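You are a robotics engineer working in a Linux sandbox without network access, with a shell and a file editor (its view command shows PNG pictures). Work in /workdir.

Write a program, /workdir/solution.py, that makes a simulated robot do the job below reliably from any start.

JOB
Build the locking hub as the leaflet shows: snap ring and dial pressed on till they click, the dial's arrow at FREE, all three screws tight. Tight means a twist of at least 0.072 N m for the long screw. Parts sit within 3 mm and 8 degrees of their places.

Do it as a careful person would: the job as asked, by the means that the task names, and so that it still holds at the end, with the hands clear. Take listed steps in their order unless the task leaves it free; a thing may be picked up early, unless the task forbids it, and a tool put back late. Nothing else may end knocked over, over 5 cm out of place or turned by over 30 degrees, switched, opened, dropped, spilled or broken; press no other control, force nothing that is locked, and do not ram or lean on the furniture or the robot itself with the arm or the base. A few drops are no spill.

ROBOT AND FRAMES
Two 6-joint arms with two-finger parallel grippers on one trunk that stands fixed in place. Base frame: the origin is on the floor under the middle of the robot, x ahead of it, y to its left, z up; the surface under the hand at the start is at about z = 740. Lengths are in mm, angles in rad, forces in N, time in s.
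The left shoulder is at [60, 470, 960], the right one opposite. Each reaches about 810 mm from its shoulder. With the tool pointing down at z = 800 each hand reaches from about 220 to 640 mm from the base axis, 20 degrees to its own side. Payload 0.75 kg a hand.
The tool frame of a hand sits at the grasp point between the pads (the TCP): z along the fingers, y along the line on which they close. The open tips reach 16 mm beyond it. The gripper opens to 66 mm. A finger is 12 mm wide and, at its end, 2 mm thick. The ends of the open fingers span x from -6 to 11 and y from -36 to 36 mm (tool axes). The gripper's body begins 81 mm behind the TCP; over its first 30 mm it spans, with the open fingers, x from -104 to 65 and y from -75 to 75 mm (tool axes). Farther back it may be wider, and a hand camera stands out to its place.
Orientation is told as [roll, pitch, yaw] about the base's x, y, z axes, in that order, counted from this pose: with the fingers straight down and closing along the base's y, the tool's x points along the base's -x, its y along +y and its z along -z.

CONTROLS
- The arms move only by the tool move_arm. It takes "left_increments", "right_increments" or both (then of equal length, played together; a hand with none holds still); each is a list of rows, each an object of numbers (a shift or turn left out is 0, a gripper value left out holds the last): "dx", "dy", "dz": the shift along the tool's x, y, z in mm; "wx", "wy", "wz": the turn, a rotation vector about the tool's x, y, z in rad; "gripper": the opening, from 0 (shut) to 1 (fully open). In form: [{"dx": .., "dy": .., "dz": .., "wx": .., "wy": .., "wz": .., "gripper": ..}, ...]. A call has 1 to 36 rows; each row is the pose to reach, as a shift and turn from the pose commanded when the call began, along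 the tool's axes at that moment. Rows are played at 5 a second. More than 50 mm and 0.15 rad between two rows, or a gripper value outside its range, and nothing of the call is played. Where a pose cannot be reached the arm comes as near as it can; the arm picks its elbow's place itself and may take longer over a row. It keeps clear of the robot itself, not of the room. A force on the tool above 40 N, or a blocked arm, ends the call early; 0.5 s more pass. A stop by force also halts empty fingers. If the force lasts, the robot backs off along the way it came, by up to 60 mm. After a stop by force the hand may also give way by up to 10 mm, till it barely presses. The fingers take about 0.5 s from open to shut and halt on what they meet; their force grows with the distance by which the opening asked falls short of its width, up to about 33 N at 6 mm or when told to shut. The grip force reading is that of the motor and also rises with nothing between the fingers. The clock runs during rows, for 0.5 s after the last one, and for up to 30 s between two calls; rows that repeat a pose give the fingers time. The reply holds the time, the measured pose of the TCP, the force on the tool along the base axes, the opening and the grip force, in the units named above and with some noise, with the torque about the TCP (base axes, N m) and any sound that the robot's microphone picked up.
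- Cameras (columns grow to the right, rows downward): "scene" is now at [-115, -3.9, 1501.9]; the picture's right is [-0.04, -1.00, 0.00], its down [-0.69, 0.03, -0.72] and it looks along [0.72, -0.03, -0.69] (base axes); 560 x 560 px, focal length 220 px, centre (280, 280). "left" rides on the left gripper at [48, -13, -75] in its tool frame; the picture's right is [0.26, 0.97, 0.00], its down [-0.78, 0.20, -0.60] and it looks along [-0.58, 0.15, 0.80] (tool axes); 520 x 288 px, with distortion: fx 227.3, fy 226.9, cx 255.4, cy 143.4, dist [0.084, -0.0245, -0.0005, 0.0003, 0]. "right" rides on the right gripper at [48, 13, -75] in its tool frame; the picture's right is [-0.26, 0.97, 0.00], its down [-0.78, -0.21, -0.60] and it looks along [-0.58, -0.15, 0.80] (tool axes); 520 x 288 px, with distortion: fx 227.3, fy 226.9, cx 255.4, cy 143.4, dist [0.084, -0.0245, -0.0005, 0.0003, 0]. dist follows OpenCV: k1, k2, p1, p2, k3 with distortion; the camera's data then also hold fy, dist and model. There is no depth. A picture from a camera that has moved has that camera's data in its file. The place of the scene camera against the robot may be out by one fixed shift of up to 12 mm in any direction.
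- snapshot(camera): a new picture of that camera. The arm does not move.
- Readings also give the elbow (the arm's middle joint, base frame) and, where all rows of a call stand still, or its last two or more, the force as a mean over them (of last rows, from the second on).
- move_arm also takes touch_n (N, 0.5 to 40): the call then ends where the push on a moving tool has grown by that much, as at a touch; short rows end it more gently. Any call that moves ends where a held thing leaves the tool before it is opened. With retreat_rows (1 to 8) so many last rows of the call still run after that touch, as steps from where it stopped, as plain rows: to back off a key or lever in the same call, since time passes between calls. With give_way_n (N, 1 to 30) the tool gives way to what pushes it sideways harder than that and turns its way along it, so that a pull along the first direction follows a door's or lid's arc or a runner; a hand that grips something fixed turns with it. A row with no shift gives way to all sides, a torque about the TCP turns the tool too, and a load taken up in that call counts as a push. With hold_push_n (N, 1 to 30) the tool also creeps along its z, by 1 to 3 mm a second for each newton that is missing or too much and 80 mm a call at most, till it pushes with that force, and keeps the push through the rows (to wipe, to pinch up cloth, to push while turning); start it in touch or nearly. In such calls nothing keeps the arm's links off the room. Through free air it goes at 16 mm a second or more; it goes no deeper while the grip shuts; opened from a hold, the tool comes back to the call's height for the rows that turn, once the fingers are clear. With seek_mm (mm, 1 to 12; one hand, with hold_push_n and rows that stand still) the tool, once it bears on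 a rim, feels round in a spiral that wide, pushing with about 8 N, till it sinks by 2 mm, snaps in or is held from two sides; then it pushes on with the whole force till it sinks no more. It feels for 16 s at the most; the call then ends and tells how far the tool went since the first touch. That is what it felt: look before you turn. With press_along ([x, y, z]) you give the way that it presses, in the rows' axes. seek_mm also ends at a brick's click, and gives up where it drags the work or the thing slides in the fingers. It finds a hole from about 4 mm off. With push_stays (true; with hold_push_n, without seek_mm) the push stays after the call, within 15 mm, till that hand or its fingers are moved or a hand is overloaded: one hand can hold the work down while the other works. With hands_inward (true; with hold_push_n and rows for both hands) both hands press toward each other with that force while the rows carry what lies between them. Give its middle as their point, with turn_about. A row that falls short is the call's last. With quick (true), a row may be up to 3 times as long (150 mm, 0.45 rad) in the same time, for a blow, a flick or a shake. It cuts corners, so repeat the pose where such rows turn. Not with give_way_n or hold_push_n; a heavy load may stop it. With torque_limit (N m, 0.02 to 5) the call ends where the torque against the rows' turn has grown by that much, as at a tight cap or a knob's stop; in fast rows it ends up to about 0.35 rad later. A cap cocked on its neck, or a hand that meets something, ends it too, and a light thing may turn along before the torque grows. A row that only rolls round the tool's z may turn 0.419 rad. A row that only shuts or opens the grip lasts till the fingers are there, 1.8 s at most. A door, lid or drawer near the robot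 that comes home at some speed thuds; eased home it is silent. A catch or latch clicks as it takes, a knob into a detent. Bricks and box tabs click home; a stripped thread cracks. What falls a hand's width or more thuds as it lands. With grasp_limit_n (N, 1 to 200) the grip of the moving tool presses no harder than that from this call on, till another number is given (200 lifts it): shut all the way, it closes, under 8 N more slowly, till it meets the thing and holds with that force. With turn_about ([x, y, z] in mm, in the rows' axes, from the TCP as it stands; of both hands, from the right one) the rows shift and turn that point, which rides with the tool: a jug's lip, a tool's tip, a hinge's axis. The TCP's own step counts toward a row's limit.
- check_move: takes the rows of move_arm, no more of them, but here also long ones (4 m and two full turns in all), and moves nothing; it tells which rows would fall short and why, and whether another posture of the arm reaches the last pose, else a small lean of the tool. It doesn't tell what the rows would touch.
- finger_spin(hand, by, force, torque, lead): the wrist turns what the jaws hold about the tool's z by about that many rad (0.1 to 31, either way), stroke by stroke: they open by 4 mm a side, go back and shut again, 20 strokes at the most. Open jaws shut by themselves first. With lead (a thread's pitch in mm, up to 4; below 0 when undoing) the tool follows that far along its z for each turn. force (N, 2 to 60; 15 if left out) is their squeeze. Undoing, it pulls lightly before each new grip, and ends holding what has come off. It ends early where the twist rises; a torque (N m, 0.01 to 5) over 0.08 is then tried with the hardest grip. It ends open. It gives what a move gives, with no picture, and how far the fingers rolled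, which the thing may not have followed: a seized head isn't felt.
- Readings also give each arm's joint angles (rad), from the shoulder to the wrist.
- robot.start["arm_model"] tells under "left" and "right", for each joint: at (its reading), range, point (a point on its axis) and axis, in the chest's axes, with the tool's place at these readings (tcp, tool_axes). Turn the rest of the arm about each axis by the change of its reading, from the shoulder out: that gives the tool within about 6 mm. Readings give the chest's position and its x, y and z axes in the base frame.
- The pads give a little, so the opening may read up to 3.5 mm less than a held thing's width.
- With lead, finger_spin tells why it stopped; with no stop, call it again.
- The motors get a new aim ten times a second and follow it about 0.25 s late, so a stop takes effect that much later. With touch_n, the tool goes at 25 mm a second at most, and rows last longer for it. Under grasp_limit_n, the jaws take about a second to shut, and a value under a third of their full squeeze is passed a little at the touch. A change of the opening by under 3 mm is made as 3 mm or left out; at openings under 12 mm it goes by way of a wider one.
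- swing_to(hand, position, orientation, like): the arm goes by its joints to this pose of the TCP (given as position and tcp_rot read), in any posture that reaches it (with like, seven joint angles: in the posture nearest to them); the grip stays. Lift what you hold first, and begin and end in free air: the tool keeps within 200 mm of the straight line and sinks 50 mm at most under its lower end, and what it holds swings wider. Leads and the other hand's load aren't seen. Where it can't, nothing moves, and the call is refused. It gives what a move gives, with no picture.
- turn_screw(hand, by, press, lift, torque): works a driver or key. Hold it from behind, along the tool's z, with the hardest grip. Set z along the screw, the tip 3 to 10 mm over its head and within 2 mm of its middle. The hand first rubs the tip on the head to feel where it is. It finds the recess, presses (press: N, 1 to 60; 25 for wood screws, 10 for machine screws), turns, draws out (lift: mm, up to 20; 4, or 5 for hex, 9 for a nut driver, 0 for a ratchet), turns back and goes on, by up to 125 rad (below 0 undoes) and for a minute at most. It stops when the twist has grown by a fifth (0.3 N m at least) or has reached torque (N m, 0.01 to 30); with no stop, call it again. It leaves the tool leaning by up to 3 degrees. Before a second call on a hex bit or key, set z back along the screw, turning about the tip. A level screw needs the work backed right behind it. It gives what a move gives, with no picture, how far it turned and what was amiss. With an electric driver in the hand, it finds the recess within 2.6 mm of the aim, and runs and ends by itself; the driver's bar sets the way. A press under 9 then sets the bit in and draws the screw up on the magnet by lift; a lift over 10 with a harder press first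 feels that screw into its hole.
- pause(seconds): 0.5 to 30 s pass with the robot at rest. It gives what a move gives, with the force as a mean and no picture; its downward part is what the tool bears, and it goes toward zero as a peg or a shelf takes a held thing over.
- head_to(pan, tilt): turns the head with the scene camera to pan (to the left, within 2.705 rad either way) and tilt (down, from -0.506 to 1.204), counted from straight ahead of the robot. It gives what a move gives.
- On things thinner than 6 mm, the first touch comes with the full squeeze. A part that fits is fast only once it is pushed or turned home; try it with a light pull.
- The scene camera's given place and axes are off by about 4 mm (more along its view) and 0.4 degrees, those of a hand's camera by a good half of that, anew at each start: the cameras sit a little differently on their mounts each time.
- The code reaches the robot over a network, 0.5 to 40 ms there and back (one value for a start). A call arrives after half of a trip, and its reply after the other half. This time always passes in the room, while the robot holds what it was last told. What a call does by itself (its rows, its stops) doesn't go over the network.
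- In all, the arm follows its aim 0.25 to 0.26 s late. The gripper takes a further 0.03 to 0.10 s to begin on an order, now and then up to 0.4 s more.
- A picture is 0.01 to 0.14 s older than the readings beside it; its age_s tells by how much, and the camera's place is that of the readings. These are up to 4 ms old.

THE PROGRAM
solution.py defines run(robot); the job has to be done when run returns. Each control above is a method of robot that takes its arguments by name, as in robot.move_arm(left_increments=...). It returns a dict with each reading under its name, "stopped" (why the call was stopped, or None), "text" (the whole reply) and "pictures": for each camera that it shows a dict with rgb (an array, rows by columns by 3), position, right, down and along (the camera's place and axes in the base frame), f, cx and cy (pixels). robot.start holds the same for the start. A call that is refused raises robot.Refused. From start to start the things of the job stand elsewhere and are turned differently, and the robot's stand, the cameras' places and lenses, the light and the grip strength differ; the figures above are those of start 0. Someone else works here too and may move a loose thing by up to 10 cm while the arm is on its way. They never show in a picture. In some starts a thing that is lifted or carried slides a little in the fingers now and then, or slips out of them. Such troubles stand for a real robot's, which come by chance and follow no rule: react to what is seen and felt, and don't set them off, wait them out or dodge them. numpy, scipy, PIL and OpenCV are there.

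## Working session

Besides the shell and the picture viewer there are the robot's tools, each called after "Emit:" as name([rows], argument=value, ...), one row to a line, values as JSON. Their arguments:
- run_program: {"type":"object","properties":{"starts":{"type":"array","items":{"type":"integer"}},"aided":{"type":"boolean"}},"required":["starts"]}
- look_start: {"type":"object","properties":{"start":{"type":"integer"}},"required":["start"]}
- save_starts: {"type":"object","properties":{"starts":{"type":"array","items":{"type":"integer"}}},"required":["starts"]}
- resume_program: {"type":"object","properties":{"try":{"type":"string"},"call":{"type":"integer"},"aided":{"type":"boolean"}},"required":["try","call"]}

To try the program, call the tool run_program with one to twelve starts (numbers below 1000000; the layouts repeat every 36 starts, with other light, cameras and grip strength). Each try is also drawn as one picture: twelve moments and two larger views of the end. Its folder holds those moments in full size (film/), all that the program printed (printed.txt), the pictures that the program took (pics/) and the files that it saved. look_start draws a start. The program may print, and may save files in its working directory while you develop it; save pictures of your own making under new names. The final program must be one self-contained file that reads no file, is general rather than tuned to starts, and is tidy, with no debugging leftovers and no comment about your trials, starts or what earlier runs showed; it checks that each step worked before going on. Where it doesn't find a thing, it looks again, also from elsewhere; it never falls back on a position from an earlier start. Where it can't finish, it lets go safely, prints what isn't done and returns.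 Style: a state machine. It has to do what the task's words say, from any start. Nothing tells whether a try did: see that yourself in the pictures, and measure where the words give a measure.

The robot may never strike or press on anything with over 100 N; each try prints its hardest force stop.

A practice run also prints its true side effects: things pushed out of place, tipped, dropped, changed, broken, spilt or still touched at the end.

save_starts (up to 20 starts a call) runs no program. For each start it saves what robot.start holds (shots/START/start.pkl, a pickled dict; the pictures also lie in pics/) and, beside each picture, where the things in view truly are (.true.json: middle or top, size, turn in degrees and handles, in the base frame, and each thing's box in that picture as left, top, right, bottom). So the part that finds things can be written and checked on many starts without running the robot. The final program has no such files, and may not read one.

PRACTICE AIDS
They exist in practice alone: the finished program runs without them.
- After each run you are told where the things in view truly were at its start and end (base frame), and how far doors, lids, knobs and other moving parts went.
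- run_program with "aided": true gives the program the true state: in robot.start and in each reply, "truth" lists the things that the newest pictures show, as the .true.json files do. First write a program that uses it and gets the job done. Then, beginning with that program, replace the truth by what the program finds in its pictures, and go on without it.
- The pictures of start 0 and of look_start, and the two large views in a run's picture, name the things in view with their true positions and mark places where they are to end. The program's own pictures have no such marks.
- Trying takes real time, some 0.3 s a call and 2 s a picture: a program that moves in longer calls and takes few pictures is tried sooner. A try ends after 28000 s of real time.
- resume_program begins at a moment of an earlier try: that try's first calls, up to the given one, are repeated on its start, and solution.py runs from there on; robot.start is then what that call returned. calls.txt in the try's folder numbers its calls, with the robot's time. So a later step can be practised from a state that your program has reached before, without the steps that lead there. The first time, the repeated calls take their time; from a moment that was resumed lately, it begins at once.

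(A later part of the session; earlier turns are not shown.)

```bash
cd /workdir && ls -la . src tmp runs && cat b.sh
```

```text
.:
total 88
drwxr-xr-x  9 agent agent  4096 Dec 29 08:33 .
drwxr-xr-x 22 root  root   4096 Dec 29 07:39 ..
drwxr-xr-x  2 agent agent  4096 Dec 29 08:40 __pycache__
-rwxr-xr-x  1 agent agent   147 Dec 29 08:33 b.sh
drwxr-xr-x  2 agent agent  4096 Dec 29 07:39 pics
drwxr-xr-x 17 agent agent  4096 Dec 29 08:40 runs
drwxr-xr-x 42 agent agent  4096 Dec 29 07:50 shots
-rw-r--r--  1 agent agent 44125 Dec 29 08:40 solution.py
drwxr-xr-x  2 agent agent  4096 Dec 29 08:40 src
drwxr-xr-x  3 agent agent  4096 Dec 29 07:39 start0
drwxr-xr-x  2 agent agent  4096 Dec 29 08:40 tmp

runs:
total 68
drwxr-xr-x 17 agent agent 4096 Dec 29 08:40 .
drwxr-xr-x  9 agent agent 4096 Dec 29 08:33 ..
drwxr-xr-x  3 agent agent 4096 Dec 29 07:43 002_start1
drwxr-xr-x  4 agent agent 4096 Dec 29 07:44 003_start0
drwxr-xr-x  4 agent agent 4096 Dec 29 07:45 004_start16
drwxr-xr-x  4 agent agent 4096 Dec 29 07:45 004_start2
drwxr-xr-x  4 agent agent 4096 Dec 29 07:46 005_start2
drwxr-xr-x  4 agent agent 4096 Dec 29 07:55 007_start12
drwxr-xr-x  4 agent agent 4096 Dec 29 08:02 008_start12
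drwxr-xr-x  4 agent agent 4096 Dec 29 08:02 008_start48
drwxr-xr-x  4 agent agent 4096 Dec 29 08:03 008_start8
drwxr-xr-x  4 agent agent 4096 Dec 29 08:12 009_start12
drwxr-xr-x  4 agent agent 4096 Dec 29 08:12 009_start8
drwxr-xr-x  4 agent agent 4096 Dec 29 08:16 010_start8
drwxr-xr-x  4 agent agent 4096 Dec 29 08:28 011_start9
drwxr-xr-x  4 agent agent 4096 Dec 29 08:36 012_start9
drwxr-xr-x  4 agent agent 4096 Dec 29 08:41 013_start9

src:
total 60
drwxr-xr-x 2 agent agent  4096 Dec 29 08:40 .
drwxr-xr-x 9 agent agent  4096 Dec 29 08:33 ..
-rw-r--r-- 1 agent agent  1893 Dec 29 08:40 a_math.py
-rw-r--r-- 1 agent agent  3336 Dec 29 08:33 b_kin.py
-rw-r--r-- 1 agent agent  5745 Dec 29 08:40 c_arm.py
-rw-r--r-- 1 agent agent 14278 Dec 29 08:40 d_camera.py
-rw-r--r-- 1 agent agent  4868 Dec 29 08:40 e_shapes.py
-rw-r--r-- 1 agent agent  3940 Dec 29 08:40 f_plan.py
-rw-r--r-- 1 agent agent  4957 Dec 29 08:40 h_work.py

tmp:
total 434032
drwxr-xr-x 2 agent agent      4096 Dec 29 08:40 .
drwxr-xr-x 9 agent agent      4096 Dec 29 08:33 ..
-rw-r--r-- 1 agent agent      1939 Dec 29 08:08 ba.py
-rw-r--r-- 1 agent agent 218936821 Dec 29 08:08 base.pkl
-rw-r--r-- 1 agent agent      2330 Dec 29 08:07 base1.py
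-rw-r--r-- 1 agent agent 218965128 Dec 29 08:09 base2.pkl
-rw-r--r-- 1 agent agent       877 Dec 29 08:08 base2.py
-rw-r--r-- 1 agent agent      1258 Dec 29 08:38 d4.py
-rw-r--r-- 1 agent agent      4587 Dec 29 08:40 dev.py
-rw-r--r-- 1 agent agent     26939 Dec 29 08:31 dims.pkl
-rw-r--r-- 1 agent agent      6134 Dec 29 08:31 dims.py
-rw-r--r-- 1 agent agent      2702 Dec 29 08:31 dims2.py
-rw-r--r-- 1 agent agent      1532 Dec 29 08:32 dims3.py
-rw-r--r-- 1 agent agent       522 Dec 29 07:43 e1.py
-rw-r--r-- 1 agent agent       263 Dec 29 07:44 e2.py
-rw-r--r-- 1 agent agent       955 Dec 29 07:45 e3.py
-rw-r--r-- 1 agent agent      1247 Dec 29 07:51 e4.py
-rw-r--r-- 1 agent agent      1299 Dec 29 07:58 e5.py
-rw-r--r-- 1 agent agent      1168 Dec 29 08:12 e6.py
-rw-r--r-- 1 agent agent       683 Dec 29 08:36 env.py
-rw-r--r-- 1 agent agent     13774 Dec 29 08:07 fing.pkl
-rw-r--r-- 1 agent agent       263 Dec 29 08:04 fing.py
-rw-r--r-- 1 agent agent      1836 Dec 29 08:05 fing2.py
-rw-r--r-- 1 agent agent       759 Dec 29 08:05 fing3.py
-rw-r--r-- 1 agent agent      4067 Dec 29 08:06 fing4.py
-rw-r--r-- 1 agent agent       834 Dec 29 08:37 fr.py
-rw-r--r-- 1 agent agent      1126 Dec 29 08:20 k2.py
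-rw-r--r-- 1 agent agent      2347 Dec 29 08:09 kin1.py
-rw-r--r-- 1 agent agent      1322 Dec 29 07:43 lib0.py
-rw-r--r-- 1 agent agent      3730 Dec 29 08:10 lib1.py
-rw-r--r-- 1 agent agent   4313946 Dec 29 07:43 mont.png
-rw-r--r-- 1 agent agent       718 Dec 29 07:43 mont.py
-rw-r--r-- 1 agent agent       940 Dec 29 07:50 ortho.py
-rw-r--r-- 1 agent agent       820 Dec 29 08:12 plot.py
-rw-r--r-- 1 agent agent       880 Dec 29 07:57 rect.py
-rw-r--r-- 1 agent agent       307 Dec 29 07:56 s2.py
-rw-r--r-- 1 agent agent       256 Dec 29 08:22 s3.py
-rw-r--r-- 1 agent agent      1003 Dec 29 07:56 show.py
-rw-r--r-- 1 agent agent   1999230 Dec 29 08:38 v.png
-rw-r--r-- 1 agent agent       751 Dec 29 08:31 vdraw.py
-rw-r--r-- 1 agent agent      6437 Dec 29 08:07 vis0.py
-rw-r--r-- 1 agent agent      1777 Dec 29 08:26 x1.py
-rw-r--r-- 1 agent agent      1293 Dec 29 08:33 x2.py
-rw-r--r-- 1 agent agent       521 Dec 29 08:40 x3.py
#!/bin/bash
# dev build: ./b.sh tmp/xN.py
cd /workdir; cat src/*.py tmp/dev.py "$@" > solution.py; python3 -m py_compile solution.py && echo built
```

```bash
cd /workdir && cat src/a_math.py src/b_kin.py src/c_arm.py
```

```text
import cv2
import numpy as np
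from scipy import ndimage
from scipy.optimize import least_squares
from scipy.spatial.transform import Rotation

UP = np.array([0.0, 0.0, 1.0])
TABLE = 740.0


# ---------------------------------------------------------------- geometry

def rot_x(a):
    c, s = np.cos(a), np.sin(a)
    return np.array([[1.0, 0, 0], [0, c, -s], [0, s, c]])


def rot_y(a):
    c, s = np.cos(a), np.sin(a)
    return np.array([[c, 0, s], [0, 1.0, 0], [-s, 0, c]])


def rot_z(a):
    c, s = np.cos(a), np.sin(a)
    return np.array([[c, -s, 0], [s, c, 0], [0, 0, 1.0]])


def rot_exp(w):
    return cv2.Rodrigues(np.asarray(w, float))[0]


def rot_log(R):
    return Rotation.from_matrix(R).as_rotvec()


def pose(p=(0, 0, 0), R=None):
    T = np.eye(4)
    T[:3, 3] = p
    if R is not None:
        T[:3, :3] = R
    return T


def inv(T):
    return pose(-T[:3, :3].T @ T[:3, 3], T[:3, :3].T)


def apply(T, P):
    return np.asarray(P, float) @ T[:3, :3].T + T[:3, 3]


def shifted(T, d):
    return pose(T[:3, 3] + d, T[:3, :3])


def twist(x):
    """The small motion given by a shift and a rotation vector."""
    return pose(x[:3], rot_exp(x[3:]))


def untwist(T):
    return np.r_[T[:3, 3], rot_log(T[:3, :3])]


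def wrap(a, period=2 * np.pi):
    return (a + period / 2) % period - period / 2


def unit(v):
    return v / np.maximum(np.linalg.norm(v, axis=-1, keepdims=True), 1e-9)


def norm(v):
    return float(np.linalg.norm(v))


def polar(r, angle, z=0.0):
    return np.array([r * np.cos(angle), r * np.sin(angle), z])


def yaw_of(T):
    return float(np.arctan2(T[1, 0] - T[0, 1], T[0, 0] + T[1, 1]))


def tilt_of(T):
    return float(np.arccos(np.clip(T[2, 2], -1, 1)))


def turn_between(a, b):
    """The shortest rotation that takes direction a to direction b."""
    axis = np.cross(a, b)
    return rot_exp(unit(axis) * np.arctan2(norm(axis), a @ b))



# ---------------------------------------------------------------- kinematics

TOOL_DOWN = np.diag([-1.0, 1.0, -1.0])
UPPER_ARM = np.array([59.55, 0.0, 300.0])
FOREARM = 300.0
HAND = 199.75
JOINT_LOW = np.array([-3.054, -1.815, 0.035, -3.054, -1.8326, -3.054])
JOINT_HIGH = np.array([3.054, 1.2217, 3.1067, 3.054, 2.199, 3.054])
WRIST_SAG = 8e-3


def tool_axes(heading, lean):
    """Fingers pointing down and, by `lean`, forward along `heading`; they close on a level line."""
    return rot_z(heading) @ rot_y(-lean) @ TOOL_DOWN


class Chain:
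    """The joints of one arm. `offsets` holds what the six readings and the shoulder's place are out by."""

    def __init__(self, side):
        self.sign = 1.0 if side == "right" else -1.0
        self.shoulder = np.array([60.0, -470.0 * self.sign, 960.0])
        self.offsets = np.zeros(9)

    def nominal(self, q):
        A = rot_z(self.sign * q[0]) @ rot_y(q[1])
        elbow = self.shoulder + A @ UPPER_ARM
        A = A @ rot_y(q[2])
        wrist = elbow + FOREARM * A[:, 2]
        A = A @ rot_z(self.sign * q[3]) @ rot_y(q[4]) @ rot_z(self.sign * q[5])
        return pose(wrist + HAND * A[:, 2], A)

    def solve(self, T):
        """The joints that give this nominal pose, or the stretched arm that comes nearest to it."""
        w = T[:3, 3] - HAND * T[:3, 2] - self.shoulder
        upper, bend, d = norm(UPPER_ARM), np.arctan2(UPPER_ARM[0], UPPER_ARM[2]), norm(w)
        azimuth = np.arctan2(w[1], w[0])
        lift = np.arccos(np.clip((upper ** 2 + d * d - FOREARM ** 2) / (2 * upper * d), -1, 1))
        q1 = np.arctan2(np.hypot(w[0], w[1]), w[2]) - lift - bend
        q2 = np.arccos(np.clip((d * d - upper ** 2 - FOREARM ** 2) / (2 * upper * FOREARM), -1, 1)) + bend
        M = (rot_z(azimuth) @ rot_y(q1 + q2)).T @ T[:3, :3]
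        return np.array([self.sign * azimuth, q1, q2, self.sign * np.arctan2(M[1, 2], M[0, 2]),
                         np.arccos(np.clip(M[2, 2], -1, 1)), self.sign * np.arctan2(M[2, 1], -M[2, 0])])

    def error(self, q):
        """True joints less read joints: the offsets, and the wrist giving under the hand's weight."""
        A = rot_y(q[1] + q[2]) @ rot_z(self.sign * q[3])
        moment = np.cross(A @ [np.sin(q[4]), 0, np.cos(q[4])], -UP)
        sag = WRIST_SAG * np.array([0, 0, 0, self.sign * moment @ A[:, 2], moment @ A[:, 1], 0])
        return self.offsets[:6] + sag

    def true_pose(self, q):
        return shifted(self.nominal(q + self.error(q)), self.offsets[6:])

    def joints(self, T):
        """The joint readings at which the tool truly has this pose."""
        q = self.solve(shifted(T, -self.offsets[6:]))
        return q - self.error(q - self.offsets[:6])

    def azimuth(self, point):
        return float(np.arctan2(point[1] - self.shoulder[1], point[0] - self.shoulder[0]))

    def slack(self, T):
        """How far a pose lies within the arm's easy range, in mm; below zero it lies outside."""
        stretch = norm(T[:3, 3] - HAND * T[:3, 2] - self.shoulder - self.offsets[6:])
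        if stretch > 600.0:
            return 594.0 - stretch
        q = self.joints(T)
        joints = min((q - JOINT_LOW).min() - 0.12, (JOINT_HIGH - q).min() - 0.12, q[4] - 0.25, 2.6 - abs(q[3]),
                     q[2] - 0.5)
        return min(594.0 - stretch, stretch - 190.0, 200.0 * joints)


# ---------------------------------------------------------------- arms

OPENING = 66.0
ROW_KEYS = ("dx", "dy", "dz", "wx", "wy", "wz")
FRICTION = np.array([0.0022, 0.014, 0.006, 0.002, 0.003, 0.003])
REVERSAL = np.array([0.0008, 0.004, 0.002, 0.0015, 0.0015, 0.0015])


class Trouble(Exception):
    """A step did not work out."""


class Arm(Chain):
    """Drives one arm to true poses.

    Each joint trails its motor's aim by a band of friction, so the aim leads in the way that the joint is
    to go. What is left of the miss after a free move goes into `command`, the pose believed commanded.
    """

    def __init__(self, robot, side):
        super().__init__(side)
        self.robot, self.side = robot, side
        self.mount = nominal_mount(self.sign)
        self.way = np.zeros(6)
        self.held = None
        self.read(robot.start)
        self.goal = self.q.copy()
        self.command = self.nominal(self.q)

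    def read(self, reply):
        roll, pitch, yaw = reply[self.side + "_tcp_rot"]
        self.q = self.solve(pose(reply[self.side + "_position"], rot_z(yaw) @ rot_y(pitch) @ rot_x(roll) @ TOOL_DOWN))
        self.tool = self.true_pose(self.q)
        self.width = float(reply[self.side + "_gripper_width"])
        self.force = np.array(reply[self.side + "_wrist_force"], float)
        self.reply = reply

    def play(self, aims, opening=None, **options):
        """Plays poses as rows; tells why they were stopped, if they were."""
        poses = [self.command]
        for T in aims:
            step = untwist(inv(poses[-1]) @ T)
            n = int(np.ceil(max(norm(step[:3]) / 47.0, norm(step[3:]) / 0.14, 1e-6)))
            poses += [poses[-1] @ twist(step * k / n) for k in range(1, n)] + [T]
        for first in range(1, len(poses), 36):
            chunk = poses[first:first + 36]
            rows = [dict(zip(ROW_KEYS, map(float, untwist(inv(self.command) @ T)))) for T in chunk]
            if opening is not None:
                rows[0]["gripper"] = float(np.clip(opening / OPENING, 0, 1))
            self.read(self.robot.move_arm(**{self.side + "_increments": rows}, **options))
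            self.command = chunk[-1]
            if self.reply["stopped"]:
                self.goal, self.command = self.q.copy(), self.nominal(self.q)
                return self.reply["stopped"]
        return None

    def follow(self, path, opening=None, free=True, **options):
        """Runs through a list of joint readings. `free` tells that the tool touches nothing at the end."""
        aims, last = [], self.q if free else self.goal
        for q in path:
            turning = np.where(np.sign(q - last) == self.way, True, abs(q - last) > REVERSAL)
            self.way, last = np.where(turning, np.sign(q - last), self.way), np.where(turning, q, last)
            aims.append(self.nominal(q + FRICTION * self.way))
        self.goal = path[-1]
        stopped = self.play(aims, opening, **options)
        if free and not stopped:
            here, wanted = self.nominal(self.q), self.nominal(self.goal)
            shift, turn = here[:3, 3] - wanted[:3, 3], rot_log(here[:3, :3] @ wanted[:3, :3].T)
            shift *= 0.5 + 0.5 * abs(shift) / (abs(shift) + 3.0)
            turn *= 0.4 + 0.5 * norm(turn) / (norm(turn) + 0.02)
            self.command = pose(self.command[:3, 3] + shift, rot_exp(turn) @ self.command[:3, :3])
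        return stopped

    def line_path(self, start, end, speed):
        """Joint readings along a straight line, `speed` mm apart at most."""
        shift, turn = end[:3, 3] - start[:3, 3], rot_log(start[:3, :3].T @ end[:3, :3])
        n = int(np.ceil(max(norm(shift), 300.0 * norm(turn)) / speed - 1e-6))
        return [self.joints(pose(start[:3, 3] + shift * k / n, start[:3, :3] @ rot_exp(turn * k / n)))
                for k in range(1, n + 1)]

    @staticmethod
    def joint_path(start, end, speed=42.0):
        """Joint readings from one posture to another, easing in and out."""
        n = int(np.ceil((abs(end - start) * [650, 650, 450, 300, 350, 300]).max() / speed)) + 2
        steps = np.cumsum(np.minimum(np.minimum(np.arange(1, n + 1), np.arange(n, 0, -1)), 3.0))
        return [start + (end - start) * s / steps[-1] for s in steps]

    def line(self, T, speed=20.0, opening=None, free=True, **options):
        path = self.line_path(self.tool if free else self.true_pose(self.goal), T, speed)
        return self.follow(path or [self.joints(T)], opening, free, **options)

    def miss(self, T, point):
        """By how much a point that rides on the tool is off the place where pose T would put it."""
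        return apply(self.tool, point) - apply(T, point)

    def descend(self, T, point=(0, 0, 16), within=0.8, tries=6):
        """Comes down to a pose in shrinking steps, and corrects until a point on the tool is close beside it."""
        for height in (14.0, 5.0):
            if self.miss(T, point)[2] > height + 4.0 and self.line(shifted(T, UP * height), 10.0):
                raise Trouble("the hand met something on its way down")
        for _ in range(tries):
            self.line(T, 5.0)
            miss = self.miss(T, point)
            if norm(miss[:2]) < within and abs(miss[2]) < 1.6 * within:
                break

    def grip(self, opening, rows=3, **options):
        return self.play([self.command] * rows, opening, **options)

    def look(self):
        """A picture from the hand's camera, with the fingers masked."""
        picture = Picture(self.robot.snapshot(camera=self.side)["pictures"][self.side], self.tool @ self.mount)
        for hull in FINGER_HULLS:
            for points in on_fingers(hull, self.width):
                picture.block(apply(self.tool, points))
        return picture
```

```bash
cd /workdir && cat src/d_camera.py src/e_shapes.py
```

```text
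# ---------------------------------------------------------------- pictures

LIGHT = np.array([1.0, 1.0, 1.0]) / 3
DARK = -LIGHT
RED = np.array([1.0, -0.5, -0.5])
GREEN = np.array([-0.5, 1.0, -0.5])
YELLOW = np.array([0.5, 0.5, -1.0])
BLUE = np.array([-1.0, 0.0, 1.0])
ANY = np.zeros(3)

FINGER = np.array([[8.3, 0.75, 18.2], [-1.5, 0.3, 17.0], [-23.6, 6.3, -45.0], [17.1, 19.1, -25.0]])
FINGER_HULLS = [
    np.vstack([FINGER, [[-34, 9, -75], [20.5, 26, -42], [18, 7, -36], [20, 34, -70]]]),
    np.array([[18, 7, -36], [25, 8, -46], [28, 9, -56], [27, 10, -66], [18, 26, -36], [25, 26, -46],
              [28, 27, -56], [27, 28, -66], [0, 10, -75], [0, 30, -75]], float)]


def nominal_mount(sign):
    """A hand camera's place in the tool frame, as drawn."""
    along = unit(np.array([-0.577, -0.1535 * sign, 0.802]))
    right = np.array([-0.2565 * sign, 0.9665, 0.0])
    right = unit(right - along * (right @ along))
    return pose([47.7, 12.6 * sign, -74.8], np.column_stack([right, np.cross(along, right), along]))


def on_fingers(points, width):
    """Points of one finger, put on both fingers at this opening."""
    return [(points + [0, width / 2, 0]) * [1, side, 1] for side in (1, -1)]


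class Picture:
    """One picture with its lens, the camera's place, and the pixels that something near hides."""

    def __init__(self, data, place=None):
        self.rgb = data["rgb"].astype(np.float32)
        self.tones = 60 * np.log(self.rgb + 25)
        self.slopes = [ndimage.gaussian_filter(self.tones, (1.3, 1.3, 0), order) for order in ((0, 1, 0), (1, 0, 0))]
        self.focal = np.array([data["f"], data.get("fy", data["f"])])
        self.centre = np.array([data["cx"], data["cy"]])
        self.dist = np.asarray(data.get("dist", np.zeros(5)), float)
        self.blocked = np.zeros(self.rgb.shape[:2], np.uint8)
        if place is None:
            u, _, vt = np.linalg.svd(np.column_stack([data["right"], data["down"], data["along"]]))
            place = pose(data["position"], u @ vt)
        self.place = place

    def pixels(self, P):
        """Where points in the camera's frame are seen."""
        z = np.maximum(P[..., 2], 1.0)
        x, y = np.clip(P[..., 0] / z, -1.6, 1.6), np.clip(P[..., 1] / z, -1.6, 1.6)
        k1, k2, p1, p2, k3 = self.dist
        r = x * x + y * y
        g = 1 + np.minimum(r, 2.0) * (k1 + np.minimum(r, 2.0) * (k2 + r * k3))
        u = x * g + 2 * p1 * x * y + p2 * (r + 2 * x * x)
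        v = y * g + p1 * (r + 2 * y * y) + 2 * p2 * x * y
        return np.stack([u, v], -1) * self.focal + self.centre

    def project(self, P):
        return self.pixels(apply(inv(self.place), P))

    def rays(self, uv):
        K = np.array([[self.focal[0], 0, self.centre[0]], [0, self.focal[1], self.centre[1]], [0, 0, 1]])
        xy = cv2.undistortPoints(np.asarray(uv, float).reshape(-1, 1, 2), K, self.dist).reshape(-1, 2)
        return unit(np.c_[xy, np.ones(len(xy))]) @ self.place[:3, :3].T

    def clear(self, uv):
        rows, cols = self.blocked.shape
        u, v = np.round(uv[..., 0]).astype(int), np.round(uv[..., 1]).astype(int)
        inside = (u > 2) & (u < cols - 3) & (v > 2) & (v < rows - 3)
        return inside & (self.blocked[np.clip(v, 0, rows - 1), np.clip(u, 0, cols - 1)] == 0)

    def block(self, points, margin=3):
        """Marks what the hull of these points hides."""
        a, b = np.triu_indices(len(points), 1)
        dense = np.vstack([points[a] + t * (points[b] - points[a]) for t in (0, 0.25, 0.5, 0.75, 1)])
        hull = cv2.convexHull(np.round(self.project(dense)).astype(np.int32))
        cv2.fillConvexPoly(self.blocked, hull, 1)
        cv2.polylines(self.blocked, [hull], True, 1, 2 * margin)


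def sample(image, uv):
    uv = uv.astype(np.float32)
    return cv2.remap(image, uv[..., 0], uv[..., 1], cv2.INTER_LINEAR, borderMode=cv2.BORDER_REPLICATE)


# ---------------------------------------------------------------- shapes and their fitting
#
# An edge sample is a row of four vectors: its point, the direction of the edge, the direction that
# leads off the face that it bounds, and the tone by which that face stands out from what is beside it.

def circle(radius, z, tone, centre=(0, 0), hole=False, gaps=()):
    n = int(np.clip(2.6 * radius, 16, 110))
    angles = np.arange(n) * 2 * np.pi / n
    for middle, half in gaps:
        angles = angles[abs(wrap(angles - middle)) > half]
    out = np.c_[np.cos(angles), np.sin(angles), 0 * angles]
    return np.c_[out * radius + [centre[0], centre[1], z], np.cross(UP, out), -out if hole else out,
                 np.tile(tone, (len(out), 1))]


def segment(a, b, out, tone, n):
    a, b = np.array(a, float), np.array(b, float)
    t = (np.arange(n)[:, None] + 0.5) / n
    return np.c_[a + t * (b - a), np.tile(np.r_[unit(b - a), out, tone], (n, 1))]


def polyline(corners, z, tone, step=1.5, hole=False):
    """Edges through corners that run anticlockwise round a face, or round a hole in it."""
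    corners = np.c_[np.array(corners, float)[:, :2], np.full(len(corners), z)]
    return np.vstack([segment(a + 0.08 * (b - a), b + 0.08 * (a - b), unit(np.cross(b - a, -UP if hole else UP)),
                              tone, max(3, int(norm(b - a) / step))) for a, b in zip(corners, corners[1:])])


def turned(edges, angle):
    return np.c_[np.hstack([edges[:, k:k + 3] @ rot_z(angle).T for k in (0, 3, 6)]), edges[:, 9:]]


def tube(outer, z0, z1, inner=0.0, centre=(0, 0)):
    return np.array([centre[0], centre[1], outer, inner, z0, z1], float)


def silhouette(eye, radius, z0, z1, tone, ends=(True, True), bevel=0.25):
    """The outline of an upright cylinder as seen from `eye`: its sides and, if wanted, its two ends."""
    toward, spread = np.arctan2(eye[1], eye[0]), np.arccos(min(radius / max(norm(eye[:2]), 1e-6), 1.0))
    edges = [segment(polar(radius, a, z0 + 1), polar(radius, a, z1 - 1), polar(1, a), tone, int(max(3, z1 - z0)))
             for a in (toward + spread, toward - spread) if spread > 0.4]
    for wanted, z, way in zip(ends, (z0, z1), (-1, 1)):
        rim = circle(radius - bevel, z - bevel * way, tone)
        facing = ((eye - rim[:, :3]) * rim[:, 6:9]).sum(1) > 0
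        if wanted:
            edges.append(rim[facing != ((eye[2] - z) * way > 0)])
    return edges


class Shape:
    """A thing's edges, the tubes that hide them, and the cylinders whose outline shows."""

    def __init__(self, edges=(), tubes=(), cylinders=()):
        self.edges = np.vstack([np.zeros((0, 12)), *edges])
        self.tubes, self.cylinders = list(tubes), list(cylinders)

    def outline(self, eye):
        edges = [self.edges] + [e for cylinder in self.cylinders for e in silhouette(eye, *cylinder)]
        edges = np.vstack(edges)
        sight = edges[:, None, :3] + unit(eye - edges[:, :3])[:, None] * np.arange(1.0, 9.0, 0.2)[:, None] ** 2
        hidden = np.zeros(len(edges), bool)
        for x, y, outer, inner, z0, z1 in self.tubes:
            r = np.hypot(sight[..., 0] - x, sight[..., 1] - y)
            hidden |= ((r < outer) & (r >= inner) & (sight[..., 2] > z0) & (sight[..., 2] < z1)).any(1)
        return edges[~hidden]


def project_edges(picture, T, edges):
    """Edge samples in a picture, and the directions along and across them. T is in the camera's frame."""
    P = apply(T, edges[:, :3])
    uv = picture.pixels(P)
    along = unit(picture.pixels(P + 0.1 * edges[:, 3:6] @ T[:3, :3].T) - uv)
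    across = np.c_[along[:, 1], -along[:, 0]]
    off_face = picture.pixels(P + 0.1 * edges[:, 6:9] @ T[:3, :3].T) - uv
    return uv, along, across * np.where((off_face * across).sum(1) < 0, -1, 1)[:, None]


def edge_strength(slope, edges):
    """How well slopes of tone (samples, places, channels) agree with what each edge sample expects."""
    unsigned = np.sqrt((slope @ LIGHT) ** 2 + 0.6 * (slope @ BLUE) ** 2)
    return np.where(edges[:, 9:].any(1)[:, None], -np.einsum("nsc,nc->ns", slope, edges[:, 9:]), unsigned)


def find_edges(picture, T, edges, reach):
    """Looks across each edge sample for its step in tone."""
    uv, along, across = project_edges(picture, T, edges)
    steps = np.arange(-reach - 1.5, reach + 1.51, 0.5)
    line = uv[:, None] + steps[:, None] * across[:, None]
    profile = sum(sample(picture.tones, line + k * along[:, None]) for k in (-0.8, 0, 0.8)) / 3
    strength = edge_strength(2 * ndimage.gaussian_filter1d(profile, 1.2, axis=1, order=1, mode="nearest"), edges)
    middle = strength[:, 1:-1]
    peaks = (middle >= strength[:, :-2]) & (middle > strength[:, 2:]) & (middle > 1.5) & picture.clear(line[:, 1:-1])
    merit = np.where(peaks, np.sqrt(abs(middle)) * np.exp(-0.5 * (steps[1:-1] / (0.9 * reach)) ** 2), 0)
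    rows, best = np.arange(len(uv)), merit.argmax(1) + 1
    before, peak, after = (strength[rows, best + k] for k in (-1, 0, 1))
    offset = steps[best] + 0.25 * (before - after) / np.minimum(before - 2 * peak + after, -1e-6)
    seen = picture.clear(uv)
    found = seen & (merit.max(1) > 0)
    return uv + across * np.where(found, offset, 0)[:, None], across, np.where(found, np.minimum(peak / 7, 1), 0), seen


class Fit:
    """Fits a shape's pose to pictures, starting from a guess whose doubt (mm and rad, own axes) is given."""

    def __init__(self, shape, pictures, guess, doubt, reaches=(8, 5, 3, 2), start=None):
        prior = np.diag(1 / np.square(doubt)) if np.ndim(doubt) == 1 else np.linalg.inv(doubt)
        self.shape, self.pose = shape, guess if start is None else start
        for reach in reaches:
            matches, self.seen = [], 0
            for picture in pictures:
                T = inv(picture.place) @ self.pose
                edges = shape.outline(inv(T)[:3, 3])
                if len(edges):
                    target, across, weight, seen = find_edges(picture, T, edges, reach)
                    keep = weight > 0
                    matches.append((picture, edges[keep, :3], target[keep], across[keep], weight[keep]))
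                    self.seen += int(seen.sum())
            for k in range(4):
                self.information, pull, self.merit = np.zeros((6, 6)), np.zeros(6), 0.0
                for match in matches:
                    self.add(*match, max(0.5, 0.35 * reach * 0.7 ** k))
                    pull += self.pull
                away = untwist(inv(guess) @ self.pose)
                self.pose = self.pose @ twist(np.linalg.solve(self.information + prior, pull - prior @ away))
        self.covariance = np.linalg.inv(self.information + prior)
        self.score = self.merit / max(self.seen, 20)

    def add(self, picture, points, target, across, weight, scale):
        T = inv(picture.place) @ self.pose
        P = apply(T, points)
        miss = ((target - picture.pixels(P)) * across).sum(1)
        gain = across * picture.focal / P[:, 2:]
        push = np.c_[gain, -(gain * P[:, :2]).sum(1) / P[:, 2]] @ T[:3, :3]
        J = np.c_[push, np.cross(points, push)]
        trust = weight / (1 + (miss / scale) ** 2) ** 2
        self.information += J.T @ (J * trust[:, None])
        self.pull = J.T @ (trust * miss)
        self.merit += float((np.sqrt(weight) / (1 + (miss / 1.0) ** 4)).sum())


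def best_fit(shape, pictures, guess, doubt, starts, reaches=(8, 5, 3, 2)):
    """The best of the fits that start from these small motions of the guess."""
    fits = [Fit(shape, pictures, guess, doubt, reaches, guess @ twist(np.array(s, float))) for s in starts]
    return max(fits, key=lambda fit: fit.score)


def agreement(shape, picture, T, shifts):
    """How well the outline of a shape at pose T lies on the picture's edges, for each of some shifts."""
    edges = shape.outline(apply(inv(T), picture.place[:3, 3]))
    edges = edges[::1 + len(edges) * len(shifts) // 150000]
    across = project_edges(picture, inv(picture.place) @ T, edges)[2]
    uv = picture.project(apply(T, edges[:, :3])[:, None] + shifts)
    slope = sum(sample(picture.slopes[k], uv) * across[:, k, None, None] for k in (0, 1))
    clear = picture.clear(uv)
    return (np.clip(edge_strength(slope, edges) / 4, -0.3, 1) * clear).sum(0) / np.maximum(clear.sum(0), len(edges) / 2)


def spot(shape, pictures, guess, span, doubt, period=0.0, tries=3):
    """Finds a shape within `span` mm of a guess, at any turn if its look repeats only after `period`."""
    step = max(norm(guess[:3, 3] - pictures[-1].place[:3, 3]) / 150.0, span / 40.0)
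    ticks = np.arange(-int(span / step), int(span / step) + 1) * step
    shifts = np.array([[x, y, 0.0] for x in ticks for y in ticks])
    value = agreement(shape, pictures[-1], guess, shifts).reshape(len(ticks), -1)
    peaks = np.flatnonzero(value == ndimage.maximum_filter(value, 5))
    fits = []
    for peak in sorted(peaks, key=lambda k: -value.flat[k])[:tries]:
        T = shifted(guess, shifts[peak])
        starts = [T]
        if period:
            T = Fit(shape, pictures, T, np.r_[doubt[:5], 1e-3], (4, 2)).pose
            turns = [T @ pose(R=rot_z(a)) for a in np.arange(0, period, 0.06)]
            merit = [sum(agreement(shape, p, S, np.zeros((1, 3)))[0] for p in pictures) for S in turns]
            best = np.flatnonzero(merit == ndimage.maximum_filter1d(merit, 5, mode="wrap"))
            starts = [turns[k] for k in sorted(best, key=lambda k: -merit[k])[:2]]
        fits += [Fit(shape, pictures, pose(shifted(guess, shifts[peak])[:3, 3], S[:3, :3]), doubt, (5, 3, 2), S)
                 for S in starts]
    return max(fits, key=lambda fit: fit.score)


def fit_mount(data, sign, width):
    """A hand camera's true place on its hand, from the outline of the fingers."""
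    near, far, back, outer = FINGER
    one = [(0.85 * near + 0.15 * far, 0.85 * far + 0.15 * near, [0, -1, 1], 8),
           (0.97 * far + 0.03 * back, back, [-1, -1, 0], 25), (0.95 * near + 0.05 * outer, outer, [1, 0, 0.3], 25)]
    edges = [segment(*on_fingers(np.array([a, b]), width)[k], np.array(out) * [1, side, 1], DARK, n)
             for a, b, out, n in one for k, side in enumerate((1, -1))]
    starts = [[x, y, 0, 0, 0, 0] for x, y in ((0, 0), (2, 0), (-2, 0), (0, 2), (0, -2))]
    picture = Picture(data, np.eye(4))
    fit = best_fit(Shape(edges), [picture], inv(nominal_mount(sign)), [3, 3, 3, 0.004, 0.004, 0.004], starts)
    return inv(fit.pose), fit.score


# ---------------------------------------------------------------- the parts of the hub
#
# A part's frame lies in the middle of its underside, with its axes as the base's once it is fitted.
# The base's frame lies in the middle of the flange's top.

FLANGE = 770.0
BOLT_CIRCLE = 37.5
SCREW_ANGLES = np.radians([0.0, 130.0, -130.0])
PIN_ANGLES = np.radians([45.0, -45.0])
SQUARE = np.array([[1, 1], [-1, 1], [-1, -1], [1, -1], [1, 1]])
SIDEWAYS = ((np.pi / 2, 0.2), (-np.pi / 2, 0.2))


def holes(radius, z, angles):
    return [circle(radius, z, LIGHT, polar(BOLT_CIRCLE, angle), hole=True) for angle in angles]


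def both_sides(edges):
    return [turned(edges, np.pi / 2), turned(edges, -np.pi / 2)]


def tab(inner, outer, half):
    return [(inner, -half), (outer, -half), (outer, half), (inner, half)]


PLATE_EDGES = [polyline(SQUARE * [58.2, 70.2], -23.0, ANY, step=4.0),
               *[circle(4.9, -18.3, LIGHT, corner * [46.3, 58.3]) for corner in SQUARE[:4]]]
FLANGE_EDGES = [circle(47.7, 0, ANY), *holes(2.8, 0, SCREW_ANGLES)]
BODY_EDGES = [circle(44.6, 34, LIGHT), circle(31.3, 34, LIGHT, hole=True, gaps=SIDEWAYS), *holes(3.2, 34, SCREW_ANGLES),
              *holes(4.45, 34, PIN_ANGLES), *both_sides(polyline(tab(32, 35.3, 4.4), 34, LIGHT, hole=True))]
COVER_EDGES = [circle(45.0, 20, ANY), circle(8.4, 20, ANY, hole=True), *holes(3.0, 20, SCREW_ANGLES),
               circle(3.2, 20, GREEN, (0, 30.6)), circle(3.2, 20, RED, (0, -30.6))]
ARROW = [(1.55, -12.2), (1.55, 7.7), (4.5, 7.7), (0, 20.1), (-4.5, 7.7), (-1.55, 7.7), (-1.55, -12.2), (1.55, -12.2)]

BASE = Shape([*PLATE_EDGES, *FLANGE_EDGES, *holes(4.3, 0, PIN_ANGLES), circle(7.0, 33, ANY)],
             [tube(47.4, -22, -0.3), tube(12, 0, 24), tube(8.5, 0, 29)])
PIN = Shape(cylinders=[(4.0, 0, 26, DARK, (True, True), 0.55)])
WASHER = Shape([circle(18.8, 4, YELLOW), circle(12.15, 4, LIGHT, hole=True)])
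GEAR = Shape([polyline([polar(11.8, k * np.pi / 3 + np.pi / 6) for k in range(7)], 20, LIGHT, hole=True)],
             cylinders=[(18.4, 0, 20, DARK, (True, True), 0.5)])
SNAP_RING = Shape([circle(13.7, 6, YELLOW), circle(9.0, 6, LIGHT, hole=True)])
SPRING = Shape([circle(20.8, 24.5, BLUE, hole=True)], cylinders=[(24.5, 0, 26, BLUE, (True, True), 0.6)])
BODY = Shape(BODY_EDGES)
CLUTCH = Shape([circle(29.05, 14, LIGHT, gaps=SIDEWAYS), *both_sides(polyline(tab(30, 33.3, 3.1), 14, LIGHT, 1.0))])
CAM = Shape([circle(26.9, 14, LIGHT), circle(6.5, 26, ANY)], [tube(6.8, 14, 25)], [(7.0, 14, 26, ANY, (False, False))])
COVER = Shape(COVER_EDGES)
SCREW = Shape(tubes=[tube(3.8, 60, 63.5)], cylinders=[(2.5, 42, 59, ANY, (False, False)), (4.25, 59.5, 64, ANY)])
DIAL = Shape([circle(26.2, 6.8, RED), polyline(ARROW, 25, LIGHT, 1.3)],
             [tube(6.5, 7, 24.5, centre=(0, y)) for y in range(-18, 19, 6)])


class Part:
    """A loose part, how it is gripped, and where it goes.

    period: the turn after which it looks the same (0 if round). span: its width between the fingers.
    aside: how far from its axis the fingers close. low: how far above its underside the fingertips end.
    entry, seat: the height of its underside over the flange where it first meets its mate, and at home.
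    """

    def __init__(self, name, shape, radius, height, span, low, entry, seat, period=0.0, aside=0.0, place=(0, 0),
                 squeeze=200.0, spare=7.0):
        self.name, self.shape, self.radius, self.height, self.period = name, shape, radius, height, period
        self.span, self.low, self.aside, self.squeeze = span, low, aside, squeeze
        self.opening = min(span + 2 * spare, OPENING)
        self.entry, self.home = entry, pose([place[0], place[1], seat])
        self.pose = None

    def hull(self, T):
        return apply(T, [polar(self.radius, a, z) for a in np.arange(12) * np.pi / 6 for z in (0, self.height)])


def list_parts():
    """The parts in the leaflet's order."""
    pins = [Part("dowel pin", PIN, 4, 26, 8, 16, 0, -12, place=polar(BOLT_CIRCLE, a)) for a in PIN_ANGLES]
    screws = [Part("long screw", SCREW, 4.5, 64, 8.5, 57, 54, 0, place=polar(BOLT_CIRCLE, a)) for a in SCREW_ANGLES]
    return [*pins,
            Part("bronze thrust washer", WASHER, 19, 4, 38, -2.5, 33, 0),
            Part("drive gear", GEAR, 19, 20, 38, 8, 33, 4, period=np.pi / 3),
            Part("snap ring", SNAP_RING, 14, 6, 28, -0.5, 33, 24),
            Part("return spring", SPRING, 24.5, 26, 49, 15, 30, 0, squeeze=12.0),
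            Part("hub body", BODY, 45, 34, 15, 24, 26, 0, period=2 * np.pi, aside=37.2),
            Part("clutch ring", CLUTCH, 33.5, 14, 59, 7, 34, 26, period=np.pi),
            Part("nylon cam", CAM, 27, 26, 14, 16, 40, 40),
            Part("hub cover", COVER, 45, 20, 38, 15.5, 50, 34, period=2 * np.pi, aside=25.7, spare=3.0),
            *screws,
            Part("hub dial", DIAL, 26.5, 25, 13, 11, 66, 54, period=2 * np.pi)]
```

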